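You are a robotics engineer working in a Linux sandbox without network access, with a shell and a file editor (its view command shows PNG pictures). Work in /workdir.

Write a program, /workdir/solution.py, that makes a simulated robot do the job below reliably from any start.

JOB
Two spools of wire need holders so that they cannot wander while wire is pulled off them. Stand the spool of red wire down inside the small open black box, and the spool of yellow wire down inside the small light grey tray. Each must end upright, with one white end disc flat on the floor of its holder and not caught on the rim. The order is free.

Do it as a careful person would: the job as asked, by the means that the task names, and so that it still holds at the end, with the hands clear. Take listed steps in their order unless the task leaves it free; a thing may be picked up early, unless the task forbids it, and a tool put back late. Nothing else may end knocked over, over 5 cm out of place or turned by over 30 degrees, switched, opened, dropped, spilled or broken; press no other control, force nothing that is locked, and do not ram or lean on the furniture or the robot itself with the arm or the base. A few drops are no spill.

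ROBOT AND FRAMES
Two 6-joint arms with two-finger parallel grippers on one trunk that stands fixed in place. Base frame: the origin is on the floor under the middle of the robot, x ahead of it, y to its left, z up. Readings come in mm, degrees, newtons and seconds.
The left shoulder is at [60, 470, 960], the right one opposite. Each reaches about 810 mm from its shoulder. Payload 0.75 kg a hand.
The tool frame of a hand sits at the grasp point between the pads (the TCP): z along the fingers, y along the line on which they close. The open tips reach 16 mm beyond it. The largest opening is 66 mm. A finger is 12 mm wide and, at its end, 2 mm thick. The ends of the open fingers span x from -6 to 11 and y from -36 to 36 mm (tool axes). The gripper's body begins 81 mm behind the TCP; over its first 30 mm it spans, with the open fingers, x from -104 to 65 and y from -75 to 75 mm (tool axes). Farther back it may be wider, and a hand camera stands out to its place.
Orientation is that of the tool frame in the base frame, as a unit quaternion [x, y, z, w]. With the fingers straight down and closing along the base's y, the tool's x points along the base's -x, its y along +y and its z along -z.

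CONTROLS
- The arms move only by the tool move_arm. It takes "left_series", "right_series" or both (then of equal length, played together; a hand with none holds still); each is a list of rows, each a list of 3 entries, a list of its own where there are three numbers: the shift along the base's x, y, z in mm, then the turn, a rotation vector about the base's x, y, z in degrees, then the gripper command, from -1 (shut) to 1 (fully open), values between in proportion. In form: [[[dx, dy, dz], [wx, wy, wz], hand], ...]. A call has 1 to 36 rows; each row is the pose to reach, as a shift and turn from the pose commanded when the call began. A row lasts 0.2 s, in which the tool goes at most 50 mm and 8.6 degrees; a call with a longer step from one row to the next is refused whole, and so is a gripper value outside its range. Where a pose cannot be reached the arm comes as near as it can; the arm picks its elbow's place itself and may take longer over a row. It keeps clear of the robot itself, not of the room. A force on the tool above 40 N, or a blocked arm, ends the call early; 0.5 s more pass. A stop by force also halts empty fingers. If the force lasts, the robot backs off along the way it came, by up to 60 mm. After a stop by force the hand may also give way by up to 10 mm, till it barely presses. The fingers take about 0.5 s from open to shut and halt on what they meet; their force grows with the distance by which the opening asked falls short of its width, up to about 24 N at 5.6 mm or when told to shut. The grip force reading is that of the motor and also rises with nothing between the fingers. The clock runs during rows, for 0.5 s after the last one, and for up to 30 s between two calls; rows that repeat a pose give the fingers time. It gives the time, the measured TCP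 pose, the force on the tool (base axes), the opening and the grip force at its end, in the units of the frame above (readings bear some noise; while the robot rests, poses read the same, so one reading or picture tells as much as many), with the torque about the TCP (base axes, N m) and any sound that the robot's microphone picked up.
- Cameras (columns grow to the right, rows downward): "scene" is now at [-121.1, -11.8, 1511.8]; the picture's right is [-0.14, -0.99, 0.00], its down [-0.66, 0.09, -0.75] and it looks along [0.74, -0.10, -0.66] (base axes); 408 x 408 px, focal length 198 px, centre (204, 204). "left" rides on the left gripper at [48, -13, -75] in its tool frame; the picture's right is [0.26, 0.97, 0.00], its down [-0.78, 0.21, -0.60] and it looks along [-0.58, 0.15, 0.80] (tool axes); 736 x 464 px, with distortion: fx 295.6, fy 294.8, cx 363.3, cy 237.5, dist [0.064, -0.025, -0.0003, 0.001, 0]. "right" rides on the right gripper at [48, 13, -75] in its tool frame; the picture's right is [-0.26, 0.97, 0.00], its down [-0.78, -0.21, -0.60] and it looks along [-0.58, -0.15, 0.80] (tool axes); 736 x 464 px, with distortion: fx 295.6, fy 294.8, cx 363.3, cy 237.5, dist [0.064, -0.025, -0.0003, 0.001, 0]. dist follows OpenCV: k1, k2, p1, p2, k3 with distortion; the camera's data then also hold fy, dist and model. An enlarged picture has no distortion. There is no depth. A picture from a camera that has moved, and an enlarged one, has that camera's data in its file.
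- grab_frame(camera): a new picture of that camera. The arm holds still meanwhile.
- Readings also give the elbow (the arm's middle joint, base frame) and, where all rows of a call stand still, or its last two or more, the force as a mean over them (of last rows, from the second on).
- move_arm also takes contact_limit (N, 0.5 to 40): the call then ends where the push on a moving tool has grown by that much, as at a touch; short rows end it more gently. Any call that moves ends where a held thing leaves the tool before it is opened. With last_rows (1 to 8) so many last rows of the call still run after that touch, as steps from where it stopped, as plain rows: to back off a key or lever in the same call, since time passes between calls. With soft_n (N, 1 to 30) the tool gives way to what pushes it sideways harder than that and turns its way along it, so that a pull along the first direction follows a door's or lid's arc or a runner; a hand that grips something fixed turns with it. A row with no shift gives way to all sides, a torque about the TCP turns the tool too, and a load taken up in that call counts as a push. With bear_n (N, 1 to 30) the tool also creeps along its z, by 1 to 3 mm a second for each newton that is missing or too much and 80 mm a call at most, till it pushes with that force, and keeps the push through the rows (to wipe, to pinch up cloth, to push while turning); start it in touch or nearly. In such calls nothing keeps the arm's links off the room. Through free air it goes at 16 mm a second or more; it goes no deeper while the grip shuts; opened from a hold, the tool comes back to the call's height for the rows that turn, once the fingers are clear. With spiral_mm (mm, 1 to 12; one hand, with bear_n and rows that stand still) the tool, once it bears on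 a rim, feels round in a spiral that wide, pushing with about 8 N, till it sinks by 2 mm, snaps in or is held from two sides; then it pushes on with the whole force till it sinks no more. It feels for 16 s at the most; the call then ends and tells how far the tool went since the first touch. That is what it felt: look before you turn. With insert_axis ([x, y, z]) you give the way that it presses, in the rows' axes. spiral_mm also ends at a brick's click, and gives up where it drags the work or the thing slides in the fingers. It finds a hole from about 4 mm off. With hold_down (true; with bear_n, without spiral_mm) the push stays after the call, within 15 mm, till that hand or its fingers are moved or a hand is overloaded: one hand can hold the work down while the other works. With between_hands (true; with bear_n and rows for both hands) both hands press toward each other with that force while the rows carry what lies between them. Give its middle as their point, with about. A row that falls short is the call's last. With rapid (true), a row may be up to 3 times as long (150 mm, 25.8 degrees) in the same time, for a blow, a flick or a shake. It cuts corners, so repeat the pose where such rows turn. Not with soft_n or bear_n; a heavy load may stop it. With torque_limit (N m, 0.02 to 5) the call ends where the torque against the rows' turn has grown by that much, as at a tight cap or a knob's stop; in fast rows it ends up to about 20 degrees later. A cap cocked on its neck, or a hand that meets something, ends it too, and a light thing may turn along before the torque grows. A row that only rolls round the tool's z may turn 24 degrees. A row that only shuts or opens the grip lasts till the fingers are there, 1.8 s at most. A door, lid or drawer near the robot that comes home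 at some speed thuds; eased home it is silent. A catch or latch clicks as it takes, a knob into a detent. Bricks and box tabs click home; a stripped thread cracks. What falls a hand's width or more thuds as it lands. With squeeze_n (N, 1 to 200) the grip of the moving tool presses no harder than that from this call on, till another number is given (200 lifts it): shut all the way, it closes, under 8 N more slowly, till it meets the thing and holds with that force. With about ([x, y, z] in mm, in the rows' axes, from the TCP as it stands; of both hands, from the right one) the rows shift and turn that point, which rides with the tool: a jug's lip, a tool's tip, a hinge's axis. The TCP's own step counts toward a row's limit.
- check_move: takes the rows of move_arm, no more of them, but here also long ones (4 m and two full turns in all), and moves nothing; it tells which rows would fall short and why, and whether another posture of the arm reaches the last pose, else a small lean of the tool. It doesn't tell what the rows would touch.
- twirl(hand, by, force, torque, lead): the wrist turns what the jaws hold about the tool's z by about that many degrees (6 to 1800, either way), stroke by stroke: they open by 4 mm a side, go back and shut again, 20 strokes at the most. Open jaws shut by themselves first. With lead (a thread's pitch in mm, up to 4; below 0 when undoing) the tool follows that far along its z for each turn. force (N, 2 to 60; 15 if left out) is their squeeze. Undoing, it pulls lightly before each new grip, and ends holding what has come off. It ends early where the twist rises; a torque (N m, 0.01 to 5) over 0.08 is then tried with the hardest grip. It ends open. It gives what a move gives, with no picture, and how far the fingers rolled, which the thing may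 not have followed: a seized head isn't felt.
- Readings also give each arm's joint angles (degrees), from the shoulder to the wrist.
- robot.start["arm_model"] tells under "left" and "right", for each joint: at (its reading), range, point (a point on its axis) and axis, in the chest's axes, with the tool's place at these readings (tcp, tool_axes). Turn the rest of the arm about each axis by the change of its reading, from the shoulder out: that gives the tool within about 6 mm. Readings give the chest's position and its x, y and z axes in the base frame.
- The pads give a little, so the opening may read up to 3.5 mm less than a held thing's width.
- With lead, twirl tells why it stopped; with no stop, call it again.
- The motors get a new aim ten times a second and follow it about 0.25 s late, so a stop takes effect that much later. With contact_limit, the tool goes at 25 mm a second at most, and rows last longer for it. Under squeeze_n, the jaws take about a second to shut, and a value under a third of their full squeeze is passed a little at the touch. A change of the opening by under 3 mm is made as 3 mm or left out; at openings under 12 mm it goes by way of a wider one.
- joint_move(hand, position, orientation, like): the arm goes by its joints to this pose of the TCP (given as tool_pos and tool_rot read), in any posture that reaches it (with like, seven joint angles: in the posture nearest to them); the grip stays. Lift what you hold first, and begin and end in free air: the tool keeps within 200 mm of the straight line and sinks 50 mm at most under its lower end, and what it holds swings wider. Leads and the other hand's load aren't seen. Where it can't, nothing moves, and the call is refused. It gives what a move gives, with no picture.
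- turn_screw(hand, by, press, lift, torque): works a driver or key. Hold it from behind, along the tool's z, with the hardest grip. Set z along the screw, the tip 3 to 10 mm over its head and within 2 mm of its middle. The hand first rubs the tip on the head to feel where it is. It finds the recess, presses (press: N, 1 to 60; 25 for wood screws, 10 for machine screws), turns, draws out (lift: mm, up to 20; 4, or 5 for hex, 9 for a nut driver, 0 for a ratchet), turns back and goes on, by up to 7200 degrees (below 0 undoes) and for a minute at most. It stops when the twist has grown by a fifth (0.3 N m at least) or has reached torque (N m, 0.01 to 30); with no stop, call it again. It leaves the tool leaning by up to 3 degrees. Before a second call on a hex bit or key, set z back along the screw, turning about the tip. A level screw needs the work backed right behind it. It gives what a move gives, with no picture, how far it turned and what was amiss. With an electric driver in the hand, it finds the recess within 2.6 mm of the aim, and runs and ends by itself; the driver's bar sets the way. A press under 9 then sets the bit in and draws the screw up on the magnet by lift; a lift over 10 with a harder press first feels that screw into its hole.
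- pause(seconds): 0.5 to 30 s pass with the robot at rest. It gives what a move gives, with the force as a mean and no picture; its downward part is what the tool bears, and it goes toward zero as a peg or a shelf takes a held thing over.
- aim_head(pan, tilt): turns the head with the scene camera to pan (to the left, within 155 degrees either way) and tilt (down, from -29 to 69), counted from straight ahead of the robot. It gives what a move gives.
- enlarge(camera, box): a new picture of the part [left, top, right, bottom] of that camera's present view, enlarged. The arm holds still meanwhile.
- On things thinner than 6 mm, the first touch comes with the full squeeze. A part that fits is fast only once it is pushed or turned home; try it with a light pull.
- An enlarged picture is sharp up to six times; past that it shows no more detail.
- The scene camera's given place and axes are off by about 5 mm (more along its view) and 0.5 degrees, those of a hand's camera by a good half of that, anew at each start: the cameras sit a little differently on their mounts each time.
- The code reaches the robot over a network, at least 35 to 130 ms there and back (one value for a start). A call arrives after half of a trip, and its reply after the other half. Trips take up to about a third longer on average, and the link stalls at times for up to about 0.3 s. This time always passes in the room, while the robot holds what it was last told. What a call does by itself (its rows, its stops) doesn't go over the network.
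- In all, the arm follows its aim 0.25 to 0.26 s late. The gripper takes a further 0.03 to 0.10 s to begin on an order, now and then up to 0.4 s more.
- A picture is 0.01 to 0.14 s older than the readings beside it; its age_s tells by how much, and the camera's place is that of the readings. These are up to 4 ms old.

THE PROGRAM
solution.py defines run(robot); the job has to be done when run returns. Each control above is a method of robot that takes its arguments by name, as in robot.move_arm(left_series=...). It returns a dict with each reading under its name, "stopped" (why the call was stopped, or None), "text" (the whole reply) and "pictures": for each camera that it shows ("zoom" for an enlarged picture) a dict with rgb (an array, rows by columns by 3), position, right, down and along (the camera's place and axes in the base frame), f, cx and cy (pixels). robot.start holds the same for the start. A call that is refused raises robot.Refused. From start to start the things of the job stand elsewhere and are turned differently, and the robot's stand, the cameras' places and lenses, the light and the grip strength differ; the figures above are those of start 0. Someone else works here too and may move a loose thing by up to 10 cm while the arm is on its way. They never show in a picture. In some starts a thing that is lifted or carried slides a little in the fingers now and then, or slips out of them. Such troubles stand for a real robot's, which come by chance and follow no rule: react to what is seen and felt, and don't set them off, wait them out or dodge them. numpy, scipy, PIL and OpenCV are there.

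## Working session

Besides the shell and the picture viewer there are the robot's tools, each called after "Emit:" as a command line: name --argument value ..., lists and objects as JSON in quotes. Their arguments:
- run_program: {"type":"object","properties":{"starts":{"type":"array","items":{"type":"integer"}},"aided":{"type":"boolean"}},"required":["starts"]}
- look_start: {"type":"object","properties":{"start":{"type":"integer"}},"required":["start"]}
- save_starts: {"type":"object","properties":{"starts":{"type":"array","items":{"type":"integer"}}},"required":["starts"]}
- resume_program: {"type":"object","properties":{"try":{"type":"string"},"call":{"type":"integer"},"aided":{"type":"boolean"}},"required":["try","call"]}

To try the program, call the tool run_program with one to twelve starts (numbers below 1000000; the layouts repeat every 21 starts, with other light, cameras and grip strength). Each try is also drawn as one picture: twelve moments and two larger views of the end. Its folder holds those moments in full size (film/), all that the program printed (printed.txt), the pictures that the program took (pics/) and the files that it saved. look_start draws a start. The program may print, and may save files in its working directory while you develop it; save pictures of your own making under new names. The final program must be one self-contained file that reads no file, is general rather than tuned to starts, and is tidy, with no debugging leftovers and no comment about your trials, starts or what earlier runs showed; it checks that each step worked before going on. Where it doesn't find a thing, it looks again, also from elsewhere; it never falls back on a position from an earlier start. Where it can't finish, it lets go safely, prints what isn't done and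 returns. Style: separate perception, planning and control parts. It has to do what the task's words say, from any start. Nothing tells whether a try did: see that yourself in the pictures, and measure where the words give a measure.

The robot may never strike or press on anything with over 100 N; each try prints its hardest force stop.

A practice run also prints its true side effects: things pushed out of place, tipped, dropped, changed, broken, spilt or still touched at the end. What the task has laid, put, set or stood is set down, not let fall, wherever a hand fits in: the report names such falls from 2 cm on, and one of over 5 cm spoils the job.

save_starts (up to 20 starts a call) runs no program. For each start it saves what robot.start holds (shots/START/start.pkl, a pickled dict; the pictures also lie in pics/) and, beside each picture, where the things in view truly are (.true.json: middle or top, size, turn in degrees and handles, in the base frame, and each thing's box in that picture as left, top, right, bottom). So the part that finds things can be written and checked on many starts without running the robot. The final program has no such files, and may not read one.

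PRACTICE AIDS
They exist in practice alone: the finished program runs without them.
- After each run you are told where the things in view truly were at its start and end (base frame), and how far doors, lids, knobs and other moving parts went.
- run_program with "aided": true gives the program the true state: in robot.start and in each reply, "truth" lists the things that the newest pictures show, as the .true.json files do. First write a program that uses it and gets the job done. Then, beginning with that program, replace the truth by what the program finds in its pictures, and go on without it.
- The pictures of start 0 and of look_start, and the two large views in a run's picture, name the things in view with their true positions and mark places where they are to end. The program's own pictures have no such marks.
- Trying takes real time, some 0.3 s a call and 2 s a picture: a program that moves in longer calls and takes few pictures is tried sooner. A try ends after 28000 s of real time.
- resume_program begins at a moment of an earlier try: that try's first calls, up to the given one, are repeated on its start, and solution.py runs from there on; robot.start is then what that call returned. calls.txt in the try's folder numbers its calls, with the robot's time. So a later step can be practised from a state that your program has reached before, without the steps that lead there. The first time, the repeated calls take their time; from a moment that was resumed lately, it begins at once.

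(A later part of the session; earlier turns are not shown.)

```bash
cd /workdir; sed -n 1,500p solution.py
```

```text
"""Stand the red wire spool in the black box and the yellow one in the grey tray.

The head camera finds the things; the hand camera then measures the spool and its
holder against models of their shapes and steers the hand in small steps.
Lengths are in mm and angles in degrees, in the robot's base frame unless noted.
"""
from dataclasses import dataclass

import cv2
import numpy as np
from scipy.spatial.transform import Rotation

UP = np.array([0.0, 0.0, 1.0])
BENCH_Z = 760.0
WORK_AREA = ((150.0, 720.0), (-600.0, 600.0))


# =============================================================================
# Geometry
# =============================================================================

def turn(vector):
    """Rotation matrix of a rotation vector."""
    return Rotation.from_rotvec(vector, degrees=True).as_matrix()


def turn_vector(matrix):
    """Rotation vector of a rotation matrix."""
    return Rotation.from_matrix(matrix).as_rotvec(degrees=True)


def turn_onto(a, b):
    """Smallest rotation that takes the unit vector a onto the unit vector b."""
    axis = np.cross(a, b)
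    sine = np.linalg.norm(axis)
    return turn(axis / max(sine, 1e-12) * np.degrees(np.arctan2(sine, a @ b)))


def swing(axis, a, b):
    """Angle by which a must turn about the unit axis to point as b does."""
    return float(np.degrees(np.arctan2(axis @ np.cross(a, b), a @ b - (a @ axis) * (b @ axis))))


def unit(vectors):
    return vectors / np.maximum(np.linalg.norm(vectors, axis=-1, keepdims=True), 1e-9)


def heading(vector):
    return float(np.degrees(np.arctan2(vector[1], vector[0])))


def wrap(angle, period=360.0):
    return (angle + period / 2) % period - period / 2


def ring(count, radius=1.0, z=0.0):
    """Points on a level circle about the origin."""
    angles = np.linspace(0, 2 * np.pi, count, endpoint=False)
    return np.stack([radius * np.cos(angles), radius * np.sin(angles), np.full(count, z)], axis=1)


def grid(*axes):
    return np.stack(np.meshgrid(*axes, indexing="ij"), axis=-1).reshape(-1, len(axes))


def square(half, step, heights=(0.0,)):
    """Shifts that cover a level square."""
    steps = np.arange(-half, half + step / 2, step)
    return grid(steps, steps, heights)


def ramp(value, zero, one):
    return np.clip((value - zero) / (one - zero), 0.0, 1.0)


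@dataclass
class Pose:
    rot: np.ndarray
    pos: np.ndarray

    @staticmethod
    def level(pos, yaw=0.0):
        return Pose(turn(UP * yaw), np.array(pos, float))

    def __matmul__(self, other):
        return Pose(self.rot @ other.rot, self.apply(other.pos))

    def apply(self, points):
        return np.asarray(points) @ self.rot.T + self.pos

    def local(self, points):
        return (np.asarray(points) - self.pos) @ self.rot

    def inverse(self):
        return Pose(self.rot.T, -self.pos @ self.rot)

    def shifted(self, shift):
        return Pose(self.rot, self.pos + shift)

    def spun(self, angle):
        """This pose turned about its own z."""
        return Pose(self.rot @ turn(UP * angle), self.pos)

    def flipped(self):
        return Pose(self.rot * [1, -1, -1], self.pos)

    def stepped(self, step):
        """This pose after a shift (step[:3]) and a turn about its own origin (step[3:])."""
        return Pose(turn(step[3:]) @ self.rot, self.pos + step[:3])

    def step_to(self, other):
        return np.r_[other.pos - self.pos, turn_vector(other.rot @ self.rot.T)]

    @property
    def axis(self):
        return self.rot[:, 2]

    @property
    def yaw(self):
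        return heading(self.rot[:, 0])

    @property
    def tilt(self):
        return float(np.degrees(np.arccos(np.clip(self.axis[2], -1, 1))))


# =============================================================================
# Perception
# =============================================================================

RED = np.array([1.0, 0.0, 0.0])
BLUE = np.array([0.0, 0.0, 1.0])
GREY = np.ones(3) / 3
WARMTH = RED - BLUE

# How far a thing's shift and turn may be expected to differ from what is assumed.
STANDING = [20.0, 20.0, 0.01, 0.01, 0.01, 20.0]
AT_KNOWN_HEIGHT = [20.0, 20.0, 0.01, 15.0, 15.0, 15.0]


class View:
    """A picture freed of distortion, with its camera and soft maps of what the pixels show."""

    def __init__(self, picture):
        rgb = np.asarray(picture["rgb"], np.float32)
        self.f = picture["f"]
        self.centre = np.array([picture["cx"], picture["cy"]]) - 0.5
        self.clear = np.ones(rgb.shape[:2], np.float32)
        if "dist" in picture:
            ideal = np.array([[self.f, 0, self.centre[0]], [0, self.f, self.centre[1]], [0, 0, 1]])
            lens = ideal.copy()
            lens[1, 1] = picture.get("fy", self.f)
            dist = np.asarray(picture["dist"], float)
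            rgb = cv2.undistort(rgb, lens, dist, None, ideal)
            self.clear = np.float32(cv2.undistort(self.clear, lens, dist, None, ideal) > 0.99)
        axes = np.array([picture["right"], picture["down"], picture["along"]]).T
        self.camera = Pose(Rotation.from_matrix(axes).as_matrix(), np.array(picture["position"], float))
        self.rgb = cv2.GaussianBlur(rgb, (0, 0), 0.6)
        self._classify()

    def _classify(self):
        """Colour classes, all measured against the wooden bench top in the same picture."""
        r, g, b = np.moveaxis(self.rgb, -1, 0)
        warmth = (r - b) / (r + b + 40)
        hue = (g - b) / np.maximum(r - b, 1)
        wooden = (warmth > 0.08) & (hue > 0.25) & (hue < 0.7) & (r > 70)
        if wooden.sum() < 200:
            wooden = self.clear > 0
        wood_warmth = max(float(np.median(warmth[wooden])), 0.08)
        self.level = float(np.median(r[wooden]))
        self.warm = ramp(warmth, 0.3 * wood_warmth, 0.65 * wood_warmth)
        self.dark = ramp(r, 0.62 * self.level, 0.45 * self.level)
        self.black = self.dark * ramp(warmth, 0.8 * wood_warmth, 0.5 * wood_warmth)
        self.pale = (1 - self.warm) * (1 - self.dark)
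        self.blue = b / self.level
        self.wire = {
            "red": ramp(warmth, 0.12, 0.22) * ramp(hue, 0.25, 0.12),
            "yellow": ramp(warmth, 0.12, 0.22) * ramp(hue, 0.62, 0.75) * ramp(hue, 1.4, 1.2),
        }
        self.wood = self.warm * (1 - self.dark) * ramp(hue, 0.2, 0.28) * ramp(hue, 0.75, 0.67)

    def project(self, points):
        local = self.camera.local(points)
        return self.f * local[..., :2] / np.maximum(local[..., 2:], 1.0) + self.centre

    def scale(self, point):
        """Pixels per mm at a point."""
        return self.f / max(self.camera.local(point)[2], 1.0)

    @staticmethod
    def sample(image, pixels):
        """Values at a two-dimensional array of pixel places; zero outside the picture."""
        return cv2.remap(np.float32(image), np.float32(pixels), None, cv2.INTER_LINEAR)

    def mean(self, image, points, unseen=0.5):
        """Mean of an image over each row of points, leaving out hidden ones."""
        if not points.size:
            return np.full(len(points), unseen)
        pixels = self.project(points)
        seen = self.sample(self.clear, pixels)
        slack = 0.03 * points.shape[1] + 0.5
        return ((self.sample(image, pixels) * seen).sum(1) + slack * unseen) / (seen.sum(1) + slack)

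    def hide(self, pose, hulls):
        """Blank out a thing made of convex hulls, so that it is not taken for what lies behind it."""
        for hull in hulls:
            outline = cv2.convexHull(np.int32(np.round(self.project(pose.apply(hull)))))
            cv2.fillConvexPoly(self.clear, outline, 0.0)


@dataclass
class Edges:
    """Points on a model's visible edges.

    `rise` weighs R, G and B into a value that grows toward `across`; any other change counts by `doubt`.
    """
    points: np.ndarray
    along: np.ndarray
    across: np.ndarray
    rise: np.ndarray
    weight: np.ndarray
    doubt: np.ndarray

    @staticmethod
    def make(points, along, across, rise, weight=1.0, doubt=0.0, keep=slice(None)):
        vectors = (np.broadcast_to(part, points.shape)[keep] for part in (points, along, across, rise))
        return Edges(*vectors, *(np.full(len(points), part)[keep] for part in (weight, doubt)))

    @staticmethod
    def join(groups):
        return Edges(*(np.concatenate(parts) for parts in zip(*(vars(group).values() for group in groups))))

    def contrast(self, changes):
        """How well each of a row of colour changes suits each point."""
        return np.maximum(np.einsum("nkc,nc->nk", changes, self.rise),
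                          self.doubt[:, None] * np.linalg.norm(changes, axis=2))


class Spool:
    """Two white discs with wire between them. The origin is its middle, z its axis."""
    RADIUS, HALF, DISC, HOLE, CORE = 27.9, 19.0, 2.0, 8.7, 23.0
    INNER = HALF - DISC
    WIRE, BORE, NOTHING, WHITE = range(4)
    DRUMS = ((INNER, HALF, RADIUS, WHITE), (-HALF, -INNER, RADIUS, WHITE), (-INNER, INNER, CORE, WIRE))

    def __init__(self, colour=None):
        self.colour = colour

    @classmethod
    def hang(cls, rot):
        """How far the lowest point of a spool so turned lies below its middle."""
        return float(cls.HALF * abs(rot[2, 2]) + cls.RADIUS * np.linalg.norm(rot[:2, 2]))

    @classmethod
    def hulls(cls, margin=0.0):
        return [np.concatenate([ring(32, radius + margin, z) for z in (low - margin / 2, high + margin / 2)])
                for low, high, radius, _ in cls.DRUMS]

    def _trace(self, eye, points):
        """What the ray from the eye through each point meets first."""
        rays = points - eye + 1e-9
        spread, toward = (rays[:, :2] ** 2).sum(1), -rays[:, :2] @ eye[:2]
        kind, nearest = np.full(len(rays), self.NOTHING), np.full(len(rays), 1e3)
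        for low, high, radius, surface in self.DRUMS:
            chord = np.sqrt(np.maximum(toward ** 2 - spread * (eye[:2] @ eye[:2] - radius ** 2), 0.0))
            ends = np.sort((np.array([low, high]) - eye[2]) / rays[:, 2:], axis=1)
            enter = np.maximum(ends[:, 0], (toward - chord) / spread)
            first = (enter < np.minimum(ends[:, 1], (toward + chord) / spread)) & (enter < nearest)
            kind[first], nearest[first] = surface, enter[first]
        off_axis = np.linalg.norm(eye[:2] + nearest[:, None] * rays[:, :2], axis=1)
        return np.where((kind == self.WHITE) & (off_axis < self.HOLE), self.BORE, kind)

    @staticmethod
    def _shade(pose):
        """From 0 for discs that face the light above to 1 for discs on edge, which may look dark grey."""
        return float(ramp(np.linalg.norm(pose.axis[:2]), 0.4, 0.8))

    def _contour(self, eye, shade, points, along, weight):
        """Those points that show as a clean edge. The later of the surfaces' numbers is the bluer side."""
        across = unit(np.cross(along, points - eye))
        sides = [self._trace(eye, points + step * across) for step in (-1.2, -0.05, 0.05, 1.2)]
        clean = (sides[0] == sides[1]) & (sides[1] != sides[2]) & (sides[2] == sides[3])
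        across *= np.sign(sides[2] - sides[1])[:, None]
        return Edges.make(points, along, across, BLUE - 0.7 * shade * RED, weight, 0.3 * shade, clean)

    def edges(self, pose, view):
        eye, shade, groups = pose.local(view.camera.pos), self._shade(pose), []
        for count, radius, heights, weight in ((72, self.RADIUS, (self.HALF, self.INNER), 1.0),
                                               (36, self.HOLE, (self.HALF,), 1.0),
                                               (72, self.CORE, (self.INNER,), 0.5)):
            points = np.concatenate([ring(count, radius, end * z) for z in heights for end in (1, -1)])
            groups.append(self._contour(eye, shade, points, np.cross(UP, points) / radius, weight))
        flank = np.degrees(np.arccos(self.CORE / max(np.linalg.norm(eye[:2]), self.CORE)))
        line = grid([self.CORE], [0.0], np.linspace(-14.0, 14.0, 12))
        points = np.concatenate([line @ turn(UP * (heading(eye) + angle)).T for angle in (flank, -flank)])
        return Edges.join(groups + [self._contour(eye, shade, points, UP, 0.5)])

    def _patches(self, pose, view):
        """Points that show in the picture well inside each kind of surface, and just outside the spool."""
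        eye = pose.local(view.camera.pos)
        points = square(42, 1.5).reshape(57, 57, 3) @ turn_onto(UP, unit(eye)).T
        kinds = self._trace(eye, points.reshape(-1, 3)).reshape(57, 57)
        near = cv2.dilate(np.uint8(kinds != self.NOTHING), np.ones((9, 9), np.uint8))
        masks = [cv2.erode(np.uint8(kinds == kind), np.ones((3, 3), np.uint8)) & near for kind in range(4)]
        return [pose.apply(points[::2, ::2][mask[::2, ::2] > 0]) for mask in masks]

    def likeness(self, view, pose, shifts):
        """How much the picture looks like this spool at each shift of the pose, from 0 to 1."""
        patches = self._patches(pose, view)
        wire, bore, around, white = (points + shifts[:, None] for points in patches)
        bright = np.maximum(view.mean(view.blue, white, 1.0), 0.05)
        colour = view.wire.get(self.colour, np.zeros_like(view.blue))
        shade = self._shade(pose)
        outline = ramp(view.mean(view.blue, around) / bright, 1.0, 0.5)
        if shade:
            outline += shade * (0.5 + 0.5 * view.mean(view.warm, around) - outline)
        marks = [view.mean(colour, wire),
                 ramp(view.mean(view.blue, bore) / bright, 0.95, 0.6),
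                 outline * (1 - view.mean(colour, around, 0.0)),
                 view.mean(1 - view.warm if shade > 0.5 else view.pale, white)]
        weights = np.sqrt([len(points) for points in patches]) * [bool(self.colour), 1 - shade, 1, 1]
        return np.average(marks, axis=0, weights=weights) ** 2

    def wire_share(self, view, pose, surface=WIRE, unseen=0.5):
        """The share of a surface that has the colour of this spool's wire; `unseen` if none of it is in sight."""
        return float(view.mean(view.wire[self.colour], self._patches(pose, view)[surface][None], unseen)[0])


class Holder:
    """An open oblong box. The origin is the middle of the rim, x its long direction."""
    WALL = FLOOR = 2.0
    NORMALS = np.array([[1.0, 0, 0], [0, 1.0, 0], [-1.0, 0, 0], [0, -1.0, 0]])

    def __init__(self, name, length, width, height, black, lean_limit):
        self.name, self.height, self.black, self.lean_limit = name, height, black, lean_limit
        self.half = np.array([length / 2, width / 2, 0.0])
        self.play = self.half[:2] - self.WALL - Spool.RADIUS
        self.depth = height - self.FLOOR
        self.toward_bench = RED - 0.7 * BLUE if black else WARMTH

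    def _line(self, normal, inset, z, spacing=2.5):
        along = np.cross(UP, normal)
        reach = np.abs(along) @ self.half - max(inset, 0.0) - 2.0
        places = np.linspace(-reach, reach, int(2 * reach / spacing) + 1)[:, None]
        return normal * (np.abs(normal) @ self.half - inset) + places * along + z * UP

    def walls(self):
        return np.concatenate([self._line(normal, inset, -share * self.height, 4.0) for normal in self.NORMALS
                               for inset, share in ((0.0, 0.0), (self.WALL, 0.0), (1.0, 0.3), (1.0, 0.6))])

    def seats(self, pose, spool, slack):
        """Whether a spool stands upright on the floor of this holder, allowing for errors of `slack` mm."""
        inside = pose.inverse() @ spool
        sunk = abs(inside.pos[2] - Spool.HALF + self.depth) < slack
        return bool(sunk and inside.tilt < 1.5 * slack and np.all(np.abs(inside.pos[:2]) < self.play + slack))

    def _faces(self, normal, eye):
        return normal @ eye > np.abs(normal) @ self.half

    def _outline_edges(self, normal, eye):
        """One side's outline against the bench, and its rim where a wall shows beside it."""
        along = np.cross(UP, normal)
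        beyond = normal @ eye - np.abs(normal) @ self.half
        facing = self._faces(normal, eye)
        yield Edges.make(self._line(normal, 0.0, -self.height * facing), along, normal, self.toward_bench)
        if beyond > 0.12 * eye[2]:
            yield Edges.make(self._line(normal, 0.0, 0.0), along, normal, -GREY, 0.5)
        if beyond < -0.12 * eye[2]:
            yield Edges.make(self._line(normal, self.WALL, 0.0), along, normal, GREY, 0.5)
        if facing != self._faces(along, eye):
            corner = (normal + along) * self.half - np.arange(2.0, self.height - 1, 3.0)[:, None] * UP
            yield Edges.make(corner, UP, normal + along, self.toward_bench)

    def _rim_edges(self, normal, eye):
        """Both edges of one side's rim. The walls mirror the bench, so from close by these are the surer ones."""
        along, outer = np.cross(UP, normal), self._line(normal, 0.0, 0.0)
        yield Edges.make(self._line(normal, self.WALL, 0.0), along, normal, GREY, 0.5)
        if not self.black:
            yield Edges.make(outer, along, normal, -BLUE)
        elif not self._faces(normal, eye):
            yield Edges.make(outer, along, normal, self.toward_bench)
        else:
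            yield Edges.make(outer, along, normal, self.toward_bench, doubt=0.5)
            yield Edges.make(outer - self.height * UP, along, normal, self.toward_bench, 0.5)

    def edges(self, pose, view):
        side_edges = self._rim_edges if view.scale(pose.pos) > 1.2 else self._outline_edges
        eye = pose.local(view.camera.pos)
        return Edges.join([group for normal in self.NORMALS for group in side_edges(normal, eye)])

    def likeness(self, view, pose, shifts):
        """How much the picture looks like this holder at each shift of the pose, from 0 to 1."""
        def mean(image, points):
            return view.mean(image, pose.apply(points) + shifts[:, None])
        eye = pose.local(view.camera.pos)
        own = view.dark if self.black else view.pale
        other = 1 - view.black if self.black else view.warm
        sides = []
        for normal in self.NORMALS:
            z = -self.height * self._faces(normal, eye)
            inside = np.concatenate([self._line(normal, inset, z * self.black, 9.0) for inset in (2.5, 6.0, 16.0)])
            outside = np.concatenate([self._line(normal, inset, z, 9.0) for inset in (-2.5, -6.0)])
            sides.append(mean(own, inside) * mean(other, outside))
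        return np.mean(sides, axis=0)


class Fingers:
    """The two wedge-shaped fingers as their own camera sees them, in the tool frame."""
    TIP_Z = 16.0
    OUTLINE = (((8.5, -0.1, 16.0), (0.4, -0.1, 16.0), 10, (0.0, -1.0, 0.0)),
               ((-2.2, 0.2, 13.0), (-10.0, 2.3, -9.0), 14, (0.0, -1.0, 0.0)),
               ((10.3, 0.0, 13.0), (12.5, 16.9, -9.0), 14, (0.0, 1.0, 1.0)))

    def __init__(self, gap):
        self.pad = np.array([0.0, gap / 2, 0.0])

    def edges(self, pose, view):
        groups = []
        for mirror in ([1, 1, 1], [1, -1, 1]):
            for start, end, count, outward in self.OUTLINE:
                points = (np.linspace(start, end, count) + self.pad) * mirror
                groups.append(Edges.make(points, unit(points[1] - points[0]), np.multiply(outward, mirror), RED))
        return Edges.join(groups)

    def hulls(self):
        tip = grid([-2.5, 11.5], [-1.2, 3.5], [self.TIP_Z + 1]) + self.pad
        root = grid([-23.0, 21.0], [2.5, 27.0], [-35.0]) + self.pad
        knuckle = grid([-34.0, 29.0], [3.0, 27.0], [-60.0]) + self.pad
        return [np.concatenate(pair) * mirror for pair in ((tip, root), (root, knuckle))
                for mirror in ([1, 1, 1], [1, -1, 1])]


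HOLDERS = {"red": Holder("black box", 90.0, 65.0, 30.0, black=True, lean_limit=20.0),
           "yellow": Holder("grey tray", 90.0, 70.0, 20.0, black=False, lean_limit=30.0)}
SPOOLS = {colour: Spool(colour) for colour in HOLDERS}


@dataclass
class Fit:
    """A model's pose in a picture, the share and number of its main edge points found, and the worth of all."""
    pose: Pose
    support: float
    count: int
    merit: float

    def good(self, support=0.6, count=25):
        return self.support >= support and self.count >= count

    @property
    def merit_per_point(self):
        return self.merit * self.support / max(self.count, 1)


def match_edges(view, edges, pose, reach):
    """Look across each model edge for the picture's edge, up to `reach` pixels away."""
    pixels = view.project(pose.apply(edges.points))
    along = unit(view.project(pose.apply(edges.points + 0.1 * edges.along)) - pixels)
    normals = along[:, ::-1] * [1, -1]
    across = view.project(pose.apply(edges.points + 0.1 * edges.across)) - pixels
    normals *= np.where((normals * across).sum(1) < 0, -1.0, 1.0)[:, None]

    offsets = np.arange(-reach - 1.5, reach + 1.51, 0.5)
    places = pixels[:, None] + offsets[:, None] * normals[:, None]
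    colours = sum(view.sample(view.rgb, places + side * along[:, None]) for side in (-1.5, 0, 1.5)) / 3
    slope = edges.contrast((colours[:, 4:] - colours[:, :-4]) / view.level)
    clear = view.sample(view.clear, places) > 0.99
    usable = clear[:, 4:] & clear[:, :-4]
    before, here, after = slope[:, :-2], slope[:, 1:-1], slope[:, 2:]
    peaks = (here >= before) & (here > after) & usable[:, :-2] & usable[:, 2:]
    merit = np.where(peaks, here, 0) * np.exp(-0.5 * (offsets[3:-3] / reach) ** 2)
    pick = np.arange(len(pixels)), merit.argmax(1)
    bend = np.minimum(before[pick] - 2 * here[pick] + after[pick], -1e-9)
    offset = offsets[3:-3][pick[1]] + 0.25 * np.clip((before[pick] - after[pick]) / bend, -1, 1)
    strength = ramp(here[pick] * peaks[pick], 0.015, 0.08)
    visible = usable[:, usable.shape[1] // 2]
    return pixels + offset[:, None] * normals, normals, strength * visible, visible


def fit_model(view, model, pose, freedom, reach, prior=None):
    """Move a model till its edges lie on the picture's.

    `freedom` tells how far the shift and the turn may be expected to differ from `prior`,
    `reach` how many mm from the model's edges the search begins. A spool is kept from turning about its axis.
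    """
    prior = prior or pose
    stiffness = 1 / np.asarray(freedom, float) ** 2
    first = float(np.clip(reach * view.scale(pose.pos), 2.5, 16.0))
    for pixels in np.geomspace(first, 2.0, 6):
        edges = model.edges(pose, view)
        found, normals, strength, visible = match_edges(view, edges, pose, np.ceil(pixels))

        def misses(moved):
            return ((view.project(moved.apply(edges.points)) - found) * normals).sum(1)

        for limit in np.array([1.5, 1.0, 0.7]) * pixels:
            miss = misses(pose)
            slopes = np.stack([(misses(pose.stepped(step)) - miss) / 0.01 for step in 0.01 * np.eye(6)], axis=1)
            weight = edges.weight * strength * np.maximum(1 - (miss / limit) ** 2, 0) ** 2
            normal_matrix = slopes.T @ (weight[:, None] * slopes) + np.diag(stiffness)
            if isinstance(model, Spool):
```

```bash
cd /workdir; sed -n 500,1000p solution.py
```

```text
            if isinstance(model, Spool):
                normal_matrix[3:, 3:] += 1e4 * np.outer(pose.axis, pose.axis)
            pull = slopes.T @ (weight * miss) + stiffness * prior.step_to(pose)
            pose = pose.stepped(-np.linalg.solve(normal_matrix, pull))
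    miss, main = np.abs(misses(pose)), visible & (edges.weight == 1.0)
    hits = int((main & (strength > 0.3) & (miss < 1.2)).sum())
    merit = (edges.weight * (strength * ramp(miss, 1.5, 0.3) - 0.3 * visible)).sum()
    return Fit(pose, hits / max(main.sum(), 1), hits, merit - 0.5 * stiffness @ prior.step_to(pose) ** 2)


def search(view, model, poses, shifts):
    """Of all shifts of all poses, the one whose colours suit the picture best, with its likeness."""
    scores = np.array([model.likeness(view, pose, shifts) for pose in poses])
    which, where = np.unravel_index(scores.argmax(), scores.shape)
    return poses[which].shifted(shifts[where]), float(scores.max())


def search_edges(view, model, poses, shifts):
    """Of all shifts of all poses, the one at which the most edge points show and the fewest are missing."""
    scores = []
    for pose in poses:
        edges = model.edges(pose, view)
        inner, outer = (view.project(pose.apply(edges.points + step * edges.across)[:, None] + shifts)
                        for step in (-1.0, 1.0))
        contrast = edges.contrast((view.sample(view.rgb, outer) - view.sample(view.rgb, inner)) / view.level)
        visible = view.sample(view.clear, inner) * view.sample(view.clear, outer)
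        scores.append(edges.weight @ (visible * (ramp(contrast, 0.015, 0.08) - 0.3)))
    which, where = np.unravel_index(np.argmax(scores), np.shape(scores))
    return poses[which].shifted(shifts[where])


def bench_map(view, image, z):
    """Points 4 mm apart over the work area at height z, and what an image shows at them."""
    xs, ys = (np.arange(low, high, 4.0) for low, high in WORK_AREA)
    points = grid(xs, ys, [z]).reshape(len(xs), len(ys), 3)
    return points, view.sample(image * view.clear, view.project(points))


def spots(view, image, z, count):
    """Places at height z where a patch of about a spool's size stands out in an image."""
    points, values = bench_map(view, image, z)
    values = cv2.GaussianBlur(values, (0, 0), 4) - cv2.GaussianBlur(values, (0, 0), 12)
    places = []
    while len(places) < count and values.max() > 0.03:
        places.append(points[np.unravel_index(values.argmax(), values.shape)])
        values[np.linalg.norm(points - places[-1], axis=-1) < 45] = 0
    return places


def free_places(view):
    """Points on the bench with bare wood all around them, and how far that reaches."""
    points, wood = bench_map(view, view.wood, BENCH_Z)
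    bare = np.pad(np.uint8(cv2.medianBlur(wood, 3) > 0.3), 1)
    room = 4.0 * cv2.distanceTransform(bare, cv2.DIST_L2, 5)[1:-1, 1:-1]
    return points[room > 55], room[room > 55]


def find_standing(view):
    """All spools, of any colour, that stand upright on the bench or in a holder."""
    found, model = [], Spool()
    for spot in spots(view, view.pale * np.minimum(view.blue, 1.0), BENCH_Z + 2 * Spool.HALF, 20):
        pose, likeness = search(view, model, [Pose.level(spot - Spool.HALF * UP)], square(30, 3))
        if likeness > 0.55:
            fit = fit_model(view, model, pose, STANDING, 4)
            if fit.good(0.65) and all(np.linalg.norm(fit.pose.pos - other.pos) > 40 for other in found):
                found.append(fit.pose)
    return found


def attitudes(place):
    """Poses with the axis in all directions, about 15 degrees apart."""
    poses = [Pose.level(place)]
    for tilt in range(15, 91, 15):
        for direction in ring(round(24 * np.sin(np.radians(tilt)))):
            poses.append(Pose(turn(direction * tilt), place))
    return poses


def find_spool(view, model, place):
    """The pose of this spool near a place, standing, leaning or lying, or None.

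    An upright pose is always tried, since a holder's wall may hide so much that the colours mislead.
    """
    pose, _ = search(view, model, attitudes(place), square(24, 4))
    guesses = (search(view, model, attitudes(pose.pos), square(4, 2))[0],
               search_edges(view, model, [Pose.level(pose.pos)], square(20, 2)))
    fit = max((fit_model(view, model, guess, AT_KNOWN_HEIGHT, 4) for guess in guesses), key=lambda fit: fit.merit)
    likeness = model.likeness(view, fit.pose, np.zeros((1, 3)))[0]
    stands_out = model.wire_share(view, fit.pose, Spool.NOTHING) < 0.1
    if not (fit.good(0.5 if stands_out else 0.68) and likeness > 0.4 and model.wire_share(view, fit.pose) > 0.2):
        return None
    pose = fit.pose if fit.pose.tilt <= 90 else fit.pose.flipped()
    rot = np.eye(3) if pose.tilt < 9 else pose.rot
    sight = pose.pos - view.camera.pos
    return Pose(rot, pose.pos + sight * (BENCH_Z + Spool.hang(rot) - pose.pos[2]) / sight[2])


def head_first(spool, last):
    """The pose with its axis toward the end that was on top, judged from the spool's last known pose.

    Both ends look alike, but a standing spool tips over head first, away from where it was.
    """
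    away = (spool.pos - last.pos) * [1, 1, 0] * last.axis[2]
    return spool if spool.tilt < 9 or spool.axis @ (away + 25 * last.axis) > 0 else spool.flipped()


def find_holder(view, holder, spools):
    """The holder's pose, or None. The spools must have been blanked out in the view.

    White paper looks much like a grey holder, so that one has to fit better than a black one.
    """
    seeds = spots(view, view.dark if holder.black else view.pale, BENCH_Z + holder.height / 2, 12)
    best, best_score = None, 0.12 if holder.black else 0.21
    for x, y, _ in seeds + [spool.pos for spool in spools]:
        poses = [Pose.level([x, y, BENCH_Z + holder.height], yaw) for yaw in range(0, 180, 12)]
        fit = fit_model(view, holder, search(view, holder, poses, square(40, 4))[0], STANDING, 5)
        likeness = holder.likeness(view, fit.pose, np.zeros((1, 3)))[0]
        score = fit.merit_per_point * likeness ** 2
        if fit.good(0.55) and score > best_score:
            best, best_score = fit.pose, score
    return best


@dataclass
class Scene:
    """What is on the bench: spools by colour, holders by their spool's colour, other spools, and free places."""
    spools: dict
    holders: dict
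    others: list
    free: tuple

    def shows(self, colour):
        return colour in self.spools and colour in self.holders

    def seated(self, colour):
        return self.shows(colour) and HOLDERS[colour].seats(self.holders[colour], self.spools[colour], slack=10.0)

    def other_spools(self, colour):
        return self.others + [pose for name, pose in self.spools.items() if name != colour]

    def obstacles(self, colour):
        """Points on all things but the spool of this colour."""
        points = [pose.apply(np.concatenate(Spool.hulls())[::2]) for pose in self.other_spools(colour)]
        points += [pose.apply(HOLDERS[name].walls()) for name, pose in self.holders.items()]
        return np.concatenate(points + [np.zeros((1, 3))])


def read_view(scene, view, closer):
    """Add to the scene what it lacks and this view shows. `closer` gives a closer view of a point."""
    standing = find_standing(view)
    for colour, model in SPOOLS.items():
        seeds = [pose.pos for pose in standing if model.wire_share(view, pose, unseen=0.0) > 0.2]
        seeds += spots(view, view.wire[colour], BENCH_Z + 25, 6)
        for seed in seeds:
            if colour not in scene.spools and (pose := find_spool(closer(seed), model, seed)):
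                scene.spools[colour] = pose
    for pose in standing:
        if all(np.linalg.norm(pose.pos - known.pos) > 45 for known in scene.other_spools(None)):
            scene.others.append(pose)
    spools = standing + [pose for pose in scene.spools.values() if pose.tilt > 1]
    for pose in spools:
        view.hide(pose, Spool.hulls(1.5))
    for colour, holder in HOLDERS.items():
        if colour not in scene.holders and (pose := find_holder(view, holder, spools)):
            scene.holders[colour] = pose


def track_spool(view, model, pose, tool, known):
    """The pose of a loose spool near `pose` in a hand's picture, or None. `known` tells that it is very near."""
    fit = fit_model(view, model, pose, [2, 2, 2, 1.5, 1.5, 1.5], 3) if known else None
    if not (fit and fit.good(0.55)):
        shifts = square(34, 2, np.arange(-24.0, 13, 6)) @ tool.rot.T
        guesses = search(view, model, [pose], shifts[::3])[0], search_edges(view, model, [pose], shifts)
        fits = [fit_model(view, model, guess, [20, 20, 20, 6, 6, 6], 5) for guess in guesses]
        fit = max(fits, key=lambda fit: fit.merit)
    return fit.pose if fit.good(0.5) and model.wire_share(view, fit.pose) > 0.2 else None


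def track_held(view, model, pose, tool):
    """The pose of a spool that was at `pose` between the fingers and may have slid or swung, or None."""
    fit = fit_model(view, model, pose, [3, 3, 3, 3, 3, 3], 4)
    if not fit.good(0.7):
        swung = [tool @ Pose(turn([0.0, angle, 0.0]), np.zeros(3)) @ tool.inverse() @ pose
                 for angle in range(-40, 41, 8)]
        shifts = grid(np.arange(-12.0, 13, 3), [0.0], np.arange(-9.0, 16, 3)) @ tool.rot.T
        refit = fit_model(view, model, search(view, model, swung, shifts)[0], [5, 5, 5, 6, 6, 6], 4)
        fit = refit if refit.support > fit.support + 0.1 else fit
    return fit.pose if fit.good(0.5) else None


def track_holder(view, holder, pose, known):
    """The pose of a holder near `pose` in a hand's picture, or None. `known` tells that it is very near."""
    level = Pose.level([*pose.pos[:2], BENCH_Z + holder.height], pose.yaw)

    def best_fit(distance, angle):
        """Fits from several places, since the two edges of a rim are easily taken for each other."""
        turned = [level.spun(step) for step in range(-angle, angle + 1, 3)]
        guess = search_edges(view, holder, turned, square(distance, 2))
        fits = (fit_model(view, holder, guess.shifted(shift), [10, 10, 1, 1, 1, 5], 1.5, prior=guess)
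                for shift in square(4, 2) @ guess.rot.T)
        return max(fits, key=lambda fit: fit.merit)

    fit = best_fit(8, 3) if known else None
    if not (fit and fit.good(0.7)):
        fit = best_fit(34, 12)
    return fit.pose if fit.good() else None


# =============================================================================
# Planning
# =============================================================================

FINGERS_DOWN = np.diag([-1.0, 1.0, -1.0])
GRIP_POINT = np.array([3.0, 0.0, 2.0])
EASY_REACH = 580.0
FULL_REACH = 601.0


class Arm:
    """Kinematics of one arm, from the robot's own description of it, and the poses at which it met a setback."""
    JOINTS = [0, 1, 3, 4, 5, 6]

    def __init__(self, start, side):
        model = start["arm_model"][side]
        chest = Pose(np.array(start["chest axes"]).T, np.array(start["chest position"]))
        self.side = side
        self.zero = np.array(model["at"])[self.JOINTS]
        self.ranges = np.array(model["range"])[self.JOINTS]
        self.points = chest.apply(model["point"])[self.JOINTS]
        self.axes = unit(np.array(model["axis"])[self.JOINTS] @ chest.rot.T)
        tool_axes = Rotation.from_matrix(chest.rot @ np.array(model["tool_axes"]).T).as_matrix()
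        self.tool = Pose(tool_axes, chest.apply(model["tcp"]))
        self.shoulder = self.points[1]
        self.wrist = self.tool.local(self.points[4])
        self.setbacks = []

    def forward(self, joints, point=np.zeros(3)):
        """The tool's pose, and how a point of the tool shifts and turns with each joint."""
        link, pivots, axes = Pose.level(np.zeros(3)), [], []
        for pivot, axis, rot in zip(self.points, self.axes, turn(self.axes * (joints - self.zero)[:, None])):
            pivots.append(link.apply(pivot))
            axes.append(link.rot @ axis)
            link = link @ Pose(rot, pivot - rot @ pivot)
        tool = link @ self.tool
        return tool, np.vstack([np.radians(np.cross(axes, tool.apply(point) - pivots)).T, np.transpose(axes)])

    def inverse(self, tool):
        """The joint angles for a pose, with the elbow and the wrist bent the way they are at the start."""
        def bend(cosine, now):
            return np.sign(now) * np.degrees(np.arccos(np.clip(cosine, -1, 1))) - now

        post, hinge, _, forearm, pitch, roll = self.axes
        upper, lower = self.points[2] - self.shoulder, self.points[4] - self.points[2]
        target = tool.apply(self.wrist) - self.shoulder
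        base = swing(post, upper + lower, target)
        span = (target @ target - upper @ upper - lower @ lower) / np.sqrt(4 * (upper @ upper) * (lower @ lower))
        elbow = bend(span, swing(hinge, upper, lower))
        shoulder = swing(hinge, upper + turn(hinge * elbow) @ lower, target @ turn(post * base))
        rest = (turn(post * base) @ turn(hinge * (shoulder + elbow))).T @ tool.rot @ self.tool.rot.T
        wrist = bend(forearm @ rest @ roll, swing(pitch, forearm, roll))
        twist = swing(forearm, turn(pitch * wrist) @ roll, rest @ roll)
        spin = swing(roll, pitch, (turn(forearm * twist) @ turn(pitch * wrist)).T @ rest @ pitch)
        return wrap(self.zero + [base, shoulder, elbow, twist, wrist, spin])

    def stretch(self, tool):
        return float(np.linalg.norm(tool.apply(self.wrist) - self.shoulder))

    def distance(self, points):
        """Level distance from the shoulder."""
        return np.linalg.norm((points - self.shoulder)[..., :2], axis=-1)

    def strain(self, tool):
        """A cost for holding the tool so; infinite out of reach, near a joint's end or with a straight wrist."""
        stretch = self.stretch(tool)
        if stretch > EASY_REACH + 12:
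            return np.inf
        joints = self.inverse(tool)
        twist, wrist, spin = np.abs(joints[3:])
        if np.any(joints < self.ranges[:, 0] + 12) or np.any(joints > self.ranges[:, 1] - 12):
            return np.inf
        if wrist < 18 or twist > 110:
            return np.inf
        return max(stretch - EASY_REACH, 0.0) + 0.06 * (twist + spin) + 0.4 * max(30 - wrist, 0.0)

    def setbacks_near(self, tool):
        steps = (tool.step_to(pose) for pose in self.setbacks)
        return sum(np.linalg.norm(step[:3]) < 100 and np.linalg.norm(step[3:]) < 30 for step in steps)

    def within_reach(self, tool, point):
        """The pose, leaned outward about a point of the tool as far as it takes to reach it."""
        place = tool.apply(point)
        sideways = turn(UP * heading(place - self.shoulder))[:, 1]
        for _ in range(60):
            if self.stretch(tool) <= FULL_REACH:
                break
            tool = tool_at(place, turn(-0.5 * sideways) @ tool.rot, point)
        return tool


def tool_turn(yaw, lean):
    """Fingers that close across the direction `yaw` and point down, `lean` degrees toward it."""
    return turn(UP * yaw) @ turn([0.0, -lean, 0.0]) @ FINGERS_DOWN


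def tool_at(place, rot, point=GRIP_POINT):
    """The pose with this turn that has a point of the tool at that place."""
    return Pose(rot, place - rot @ point)


def backed(tool, distance):
    """The pose drawn back along the fingers."""
    return tool.shifted(-distance * tool.axis)


@dataclass
class Grip:
    """A way to hold a spool: the tool's pose in the spool's frame, and its lean when the spool is set down."""
    tool: Pose
    lean: float
    width: float
    cost: float
    stands: bool


def rim_grip(lean, depth):
    """Across the top disc, the fingertips reaching `depth` beyond its face, to stand the spool."""
    point = np.array([GRIP_POINT[0], 0.0, Fingers.TIP_Z - depth])
    tool = tool_at(Spool.HALF * UP, tool_turn(0.0, lean), point)
    return Grip(tool, lean, 2 * Spool.RADIUS, cost=2.0 * (14 - depth), stands=True)


def face_grip(way):
    """On the faces of both discs, to lay a fallen spool where it can be stood up."""
    tool = tool_at(np.array([18.0, 0.0, 0.0]), np.array([[0.0, 0, -1], [-way, 0, 0], [0, way, 0]]))
    return Grip(tool, 0.0, 2 * Spool.HALF, cost=70.0, stands=False)


def foot_grip(lean, depth):
    """Across the bottom disc, to lay an overturned spool on its side."""
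    grip = rim_grip(lean, depth)
    tool = Pose.level(np.zeros(3)).flipped() @ grip.tool
    return Grip(tool, lean - 90 * np.sign(lean), grip.width, cost=grip.cost + 90, stands=False)


GRIPS = ([rim_grip(lean, depth) for depth in (14.0, 8.0) for lean in sorted(range(-50, 51, 5), key=abs)]
         + [face_grip(way) for way in (1, -1)]
         + [foot_grip(lean, depth) for depth in (14.0, 8.0) for lean in (40, -40, 50, -50, 65, -65)])


@dataclass
class Plan:
    """How one arm moves a spool: into its holder, or to `goal` on the bench if `holder` is None."""
    side: str
    colour: str
    grip: Grip
    spool: Pose
    rot: np.ndarray
    goal: Pose
    holder: Holder
    obstacles: np.ndarray
    cost: float


def room_for_hand(tool, obstacles):
    """How far the open fingers, and how far the gripper's body with its camera, are from hitting anything."""
    def nearest(gaps):
        gaps = np.array(gaps)
        return float((np.linalg.norm(np.maximum(gaps, 0.0), axis=0) + np.minimum(gaps.max(0), 0.0)).min())

    x, y, z = tool.local(obstacles).T
    up = np.maximum(Fingers.TIP_Z - z, 0.0)
    fingers = nearest([np.maximum(x - 10 - 0.2 * up, -1 - 0.4 * up - x),
                       np.maximum(np.abs(y) - 35 - 0.5 * up, 33 - np.abs(y)), z - Fingers.TIP_Z])
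    body = nearest([np.maximum(x - 72, -104 - x), np.abs(y) - 75, z + 62])
    tips, corners = grid([-1.0, 10.0], [-35.0, 35.0], [Fingers.TIP_Z]), grid([-104.0, 72.0], [-75.0, 75.0], [-62.0])
    return (min(fingers, tool.apply(tips)[:, 2].min() - BENCH_Z),
            min(body, tool.apply(corners)[:, 2].min() - BENCH_Z))


def pose_cost(arm, tool, obstacles, wanted_room):
    """A cost for having the hand at this pose round a spool; infinite where it can't be there."""
    lean = 180 - tool.tilt
    if lean > 56 or arm.stretch(tool.shifted(50 * UP)) > FULL_REACH:
        return np.inf
    strain = arm.strain(tool)
    if not np.isfinite(strain):
        return np.inf
    fingers, body = room_for_hand(tool, obstacles)
    if fingers < -2 or body < 12:
        return np.inf
    crowding = 3 * max(wanted_room - fingers, 0) + 10 * max(3 - fingers, 0) + 0.7 * max(35 - body, 0)
    return 0.3 * lean + strain + crowding + 8 * arm.setbacks_near(tool) ** 2


def best_pick(arm, grip, spool, obstacles):
    """The cost of taking a spool with this grip, and the spool's pose so turned that the grip fits best."""
    options = [spool.spun(angle) for angle in range(0, 360, 6)]
    costs = [pose_cost(arm, option @ grip.tool, obstacles, 10.0) for option in options]
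    return min(costs), options[int(np.argmin(costs))]


def upright(rot, held):
    """The tool's turn near this one that has the held spool upright."""
    return turn_onto(rot @ held.axis, UP) @ rot


def resting(rot, held, place):
    """The tool pose with this turn at which the held spool has its lowest point at the height of `place`."""
    return tool_at(place + Spool.hang(rot @ held.rot) * UP, rot, held.pos)


def best_rest(arm, grip, place, holder, obstacles):
    """The cost of setting a spool down with this grip, and the tool's turn for it.

    On the open bench the spool may be let go while it still leans a little; it then settles by itself.
    A lying spool is easiest to stand up with its top pointing aslant toward the arm.
    """
    best, held = (np.inf, None), grip.tool.inverse()
    for left_over in (0.0, 10.0, 20.0) if grip.stands and abs(grip.lean) >= 30 and not holder else (0.0,):
        for yaw in range(0, 360, 6):
            rot = tool_turn(yaw, grip.lean - np.sign(grip.lean) * left_over)
            cost = 0.7 * left_over + pose_cost(arm, resting(rot, held, place), obstacles, 6.0 if holder else 10.0)
            if not grip.stands:
                cost += abs(abs(swing(UP, rot @ held.axis, arm.shoulder - place)) - 60)
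            if cost < best[0]:
                best = (cost, rot)
    return best


def plan_move(arm, scene, colour, spool, goal, holder, bound=np.inf):
    """The best plan for this arm that costs less than `bound`, or None."""
    obstacles, best = scene.obstacles(colour), None
    place = goal.pos - holder.depth * UP if holder else goal.pos
    for grip in GRIPS:
        cost = grip.cost + (2 * max(abs(grip.lean) - holder.lean_limit, 0) if holder else 0)
        if cost + 0.3 * abs(grip.lean) >= bound or (spool.tilt < 1 and grip.lean < 0):
            continue
        pick_cost, turned = best_pick(arm, grip, spool, obstacles)
        if cost + pick_cost < bound:
            rest_cost, rot = best_rest(arm, grip, place, holder, obstacles)
            if cost + pick_cost + rest_cost < bound:
                bound = cost + pick_cost + rest_cost
                best = Plan(arm.side, colour, grip, turned, rot, goal, holder, obstacles, bound)
    return best


def plan_into_holder(arms, scene, colour, spool):
    goal, best = scene.holders[colour], None
    if spool.tilt < 1 and all(np.linalg.norm(other.pos - goal.pos) > 55 for other in scene.other_spools(colour)):
        for arm in arms:
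            bound = best.cost if best else np.inf
            best = plan_move(arm, scene, colour, spool, goal, HOLDERS[colour], bound) or best
    return best


def bench_places(free, near, arms, count):
    """Free places close to a point that these arms reach with ease, the best first."""
    points, room = free
    costs = 0.2 * np.linalg.norm((points - near)[:, :2], axis=1) + np.maximum(85 - room, 0)
    for arm in arms:
        costs += np.maximum(np.abs(arm.distance(points) - 460) - 100, 0)
    places = []
    for point in points[np.argsort(costs)]:
        if point[0] < 560 and all(np.linalg.norm(point - place) > 90 for place in places):
            places.append(point)
        if len(places) == count:
            break
    return places


def plan_job(arms, scene, colour, spool):
    """The next move for this spool: into its holder, or first to a better place on the bench, or None."""
    detour = 30.0
    best = plan_into_holder(arms, scene, colour, spool)
    if best and best.cost < 2 * detour:
        return best
    bound = best.cost if best else np.inf
    last_arm = min(arms, key=lambda arm: arm.distance(scene.holders[colour].pos))
    for arm in arms:
        for place in bench_places(scene.free, spool.pos, [arm, last_arm], 2):
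            then = plan_into_holder([last_arm], scene, colour, Pose.level(place + Spool.HALF * UP))
            if then:
                plan = plan_move(arm, scene, colour, spool, Pose.level(place), None, bound - then.cost - detour)
                if plan:
                    best, bound = plan, plan.cost + then.cost + detour
    return best


def next_plan(arms, scene, colours):
    """The next move for the first of these spools for which there is one, or None. Either end up will do at need."""
    plans = (plan_job(arms, scene, colour, spool) for colour in filter(scene.shows, colours)
             for spool in (scene.spools[colour], scene.spools[colour].flipped()))
    return next(filter(None, plans), None)


def carry_height(obstacles, start, end):
    """The height for a spool's lowest point at which it clears everything on a straight way."""
    way = (end - start)[:2]
    offsets = (obstacles - start)[:, :2]
    shares = np.clip(offsets @ way / max(way @ way, 1.0), 0, 1)
    in_the_way = np.linalg.norm(offsets - shares[:, None] * way, axis=1) < Spool.RADIUS + 20
```

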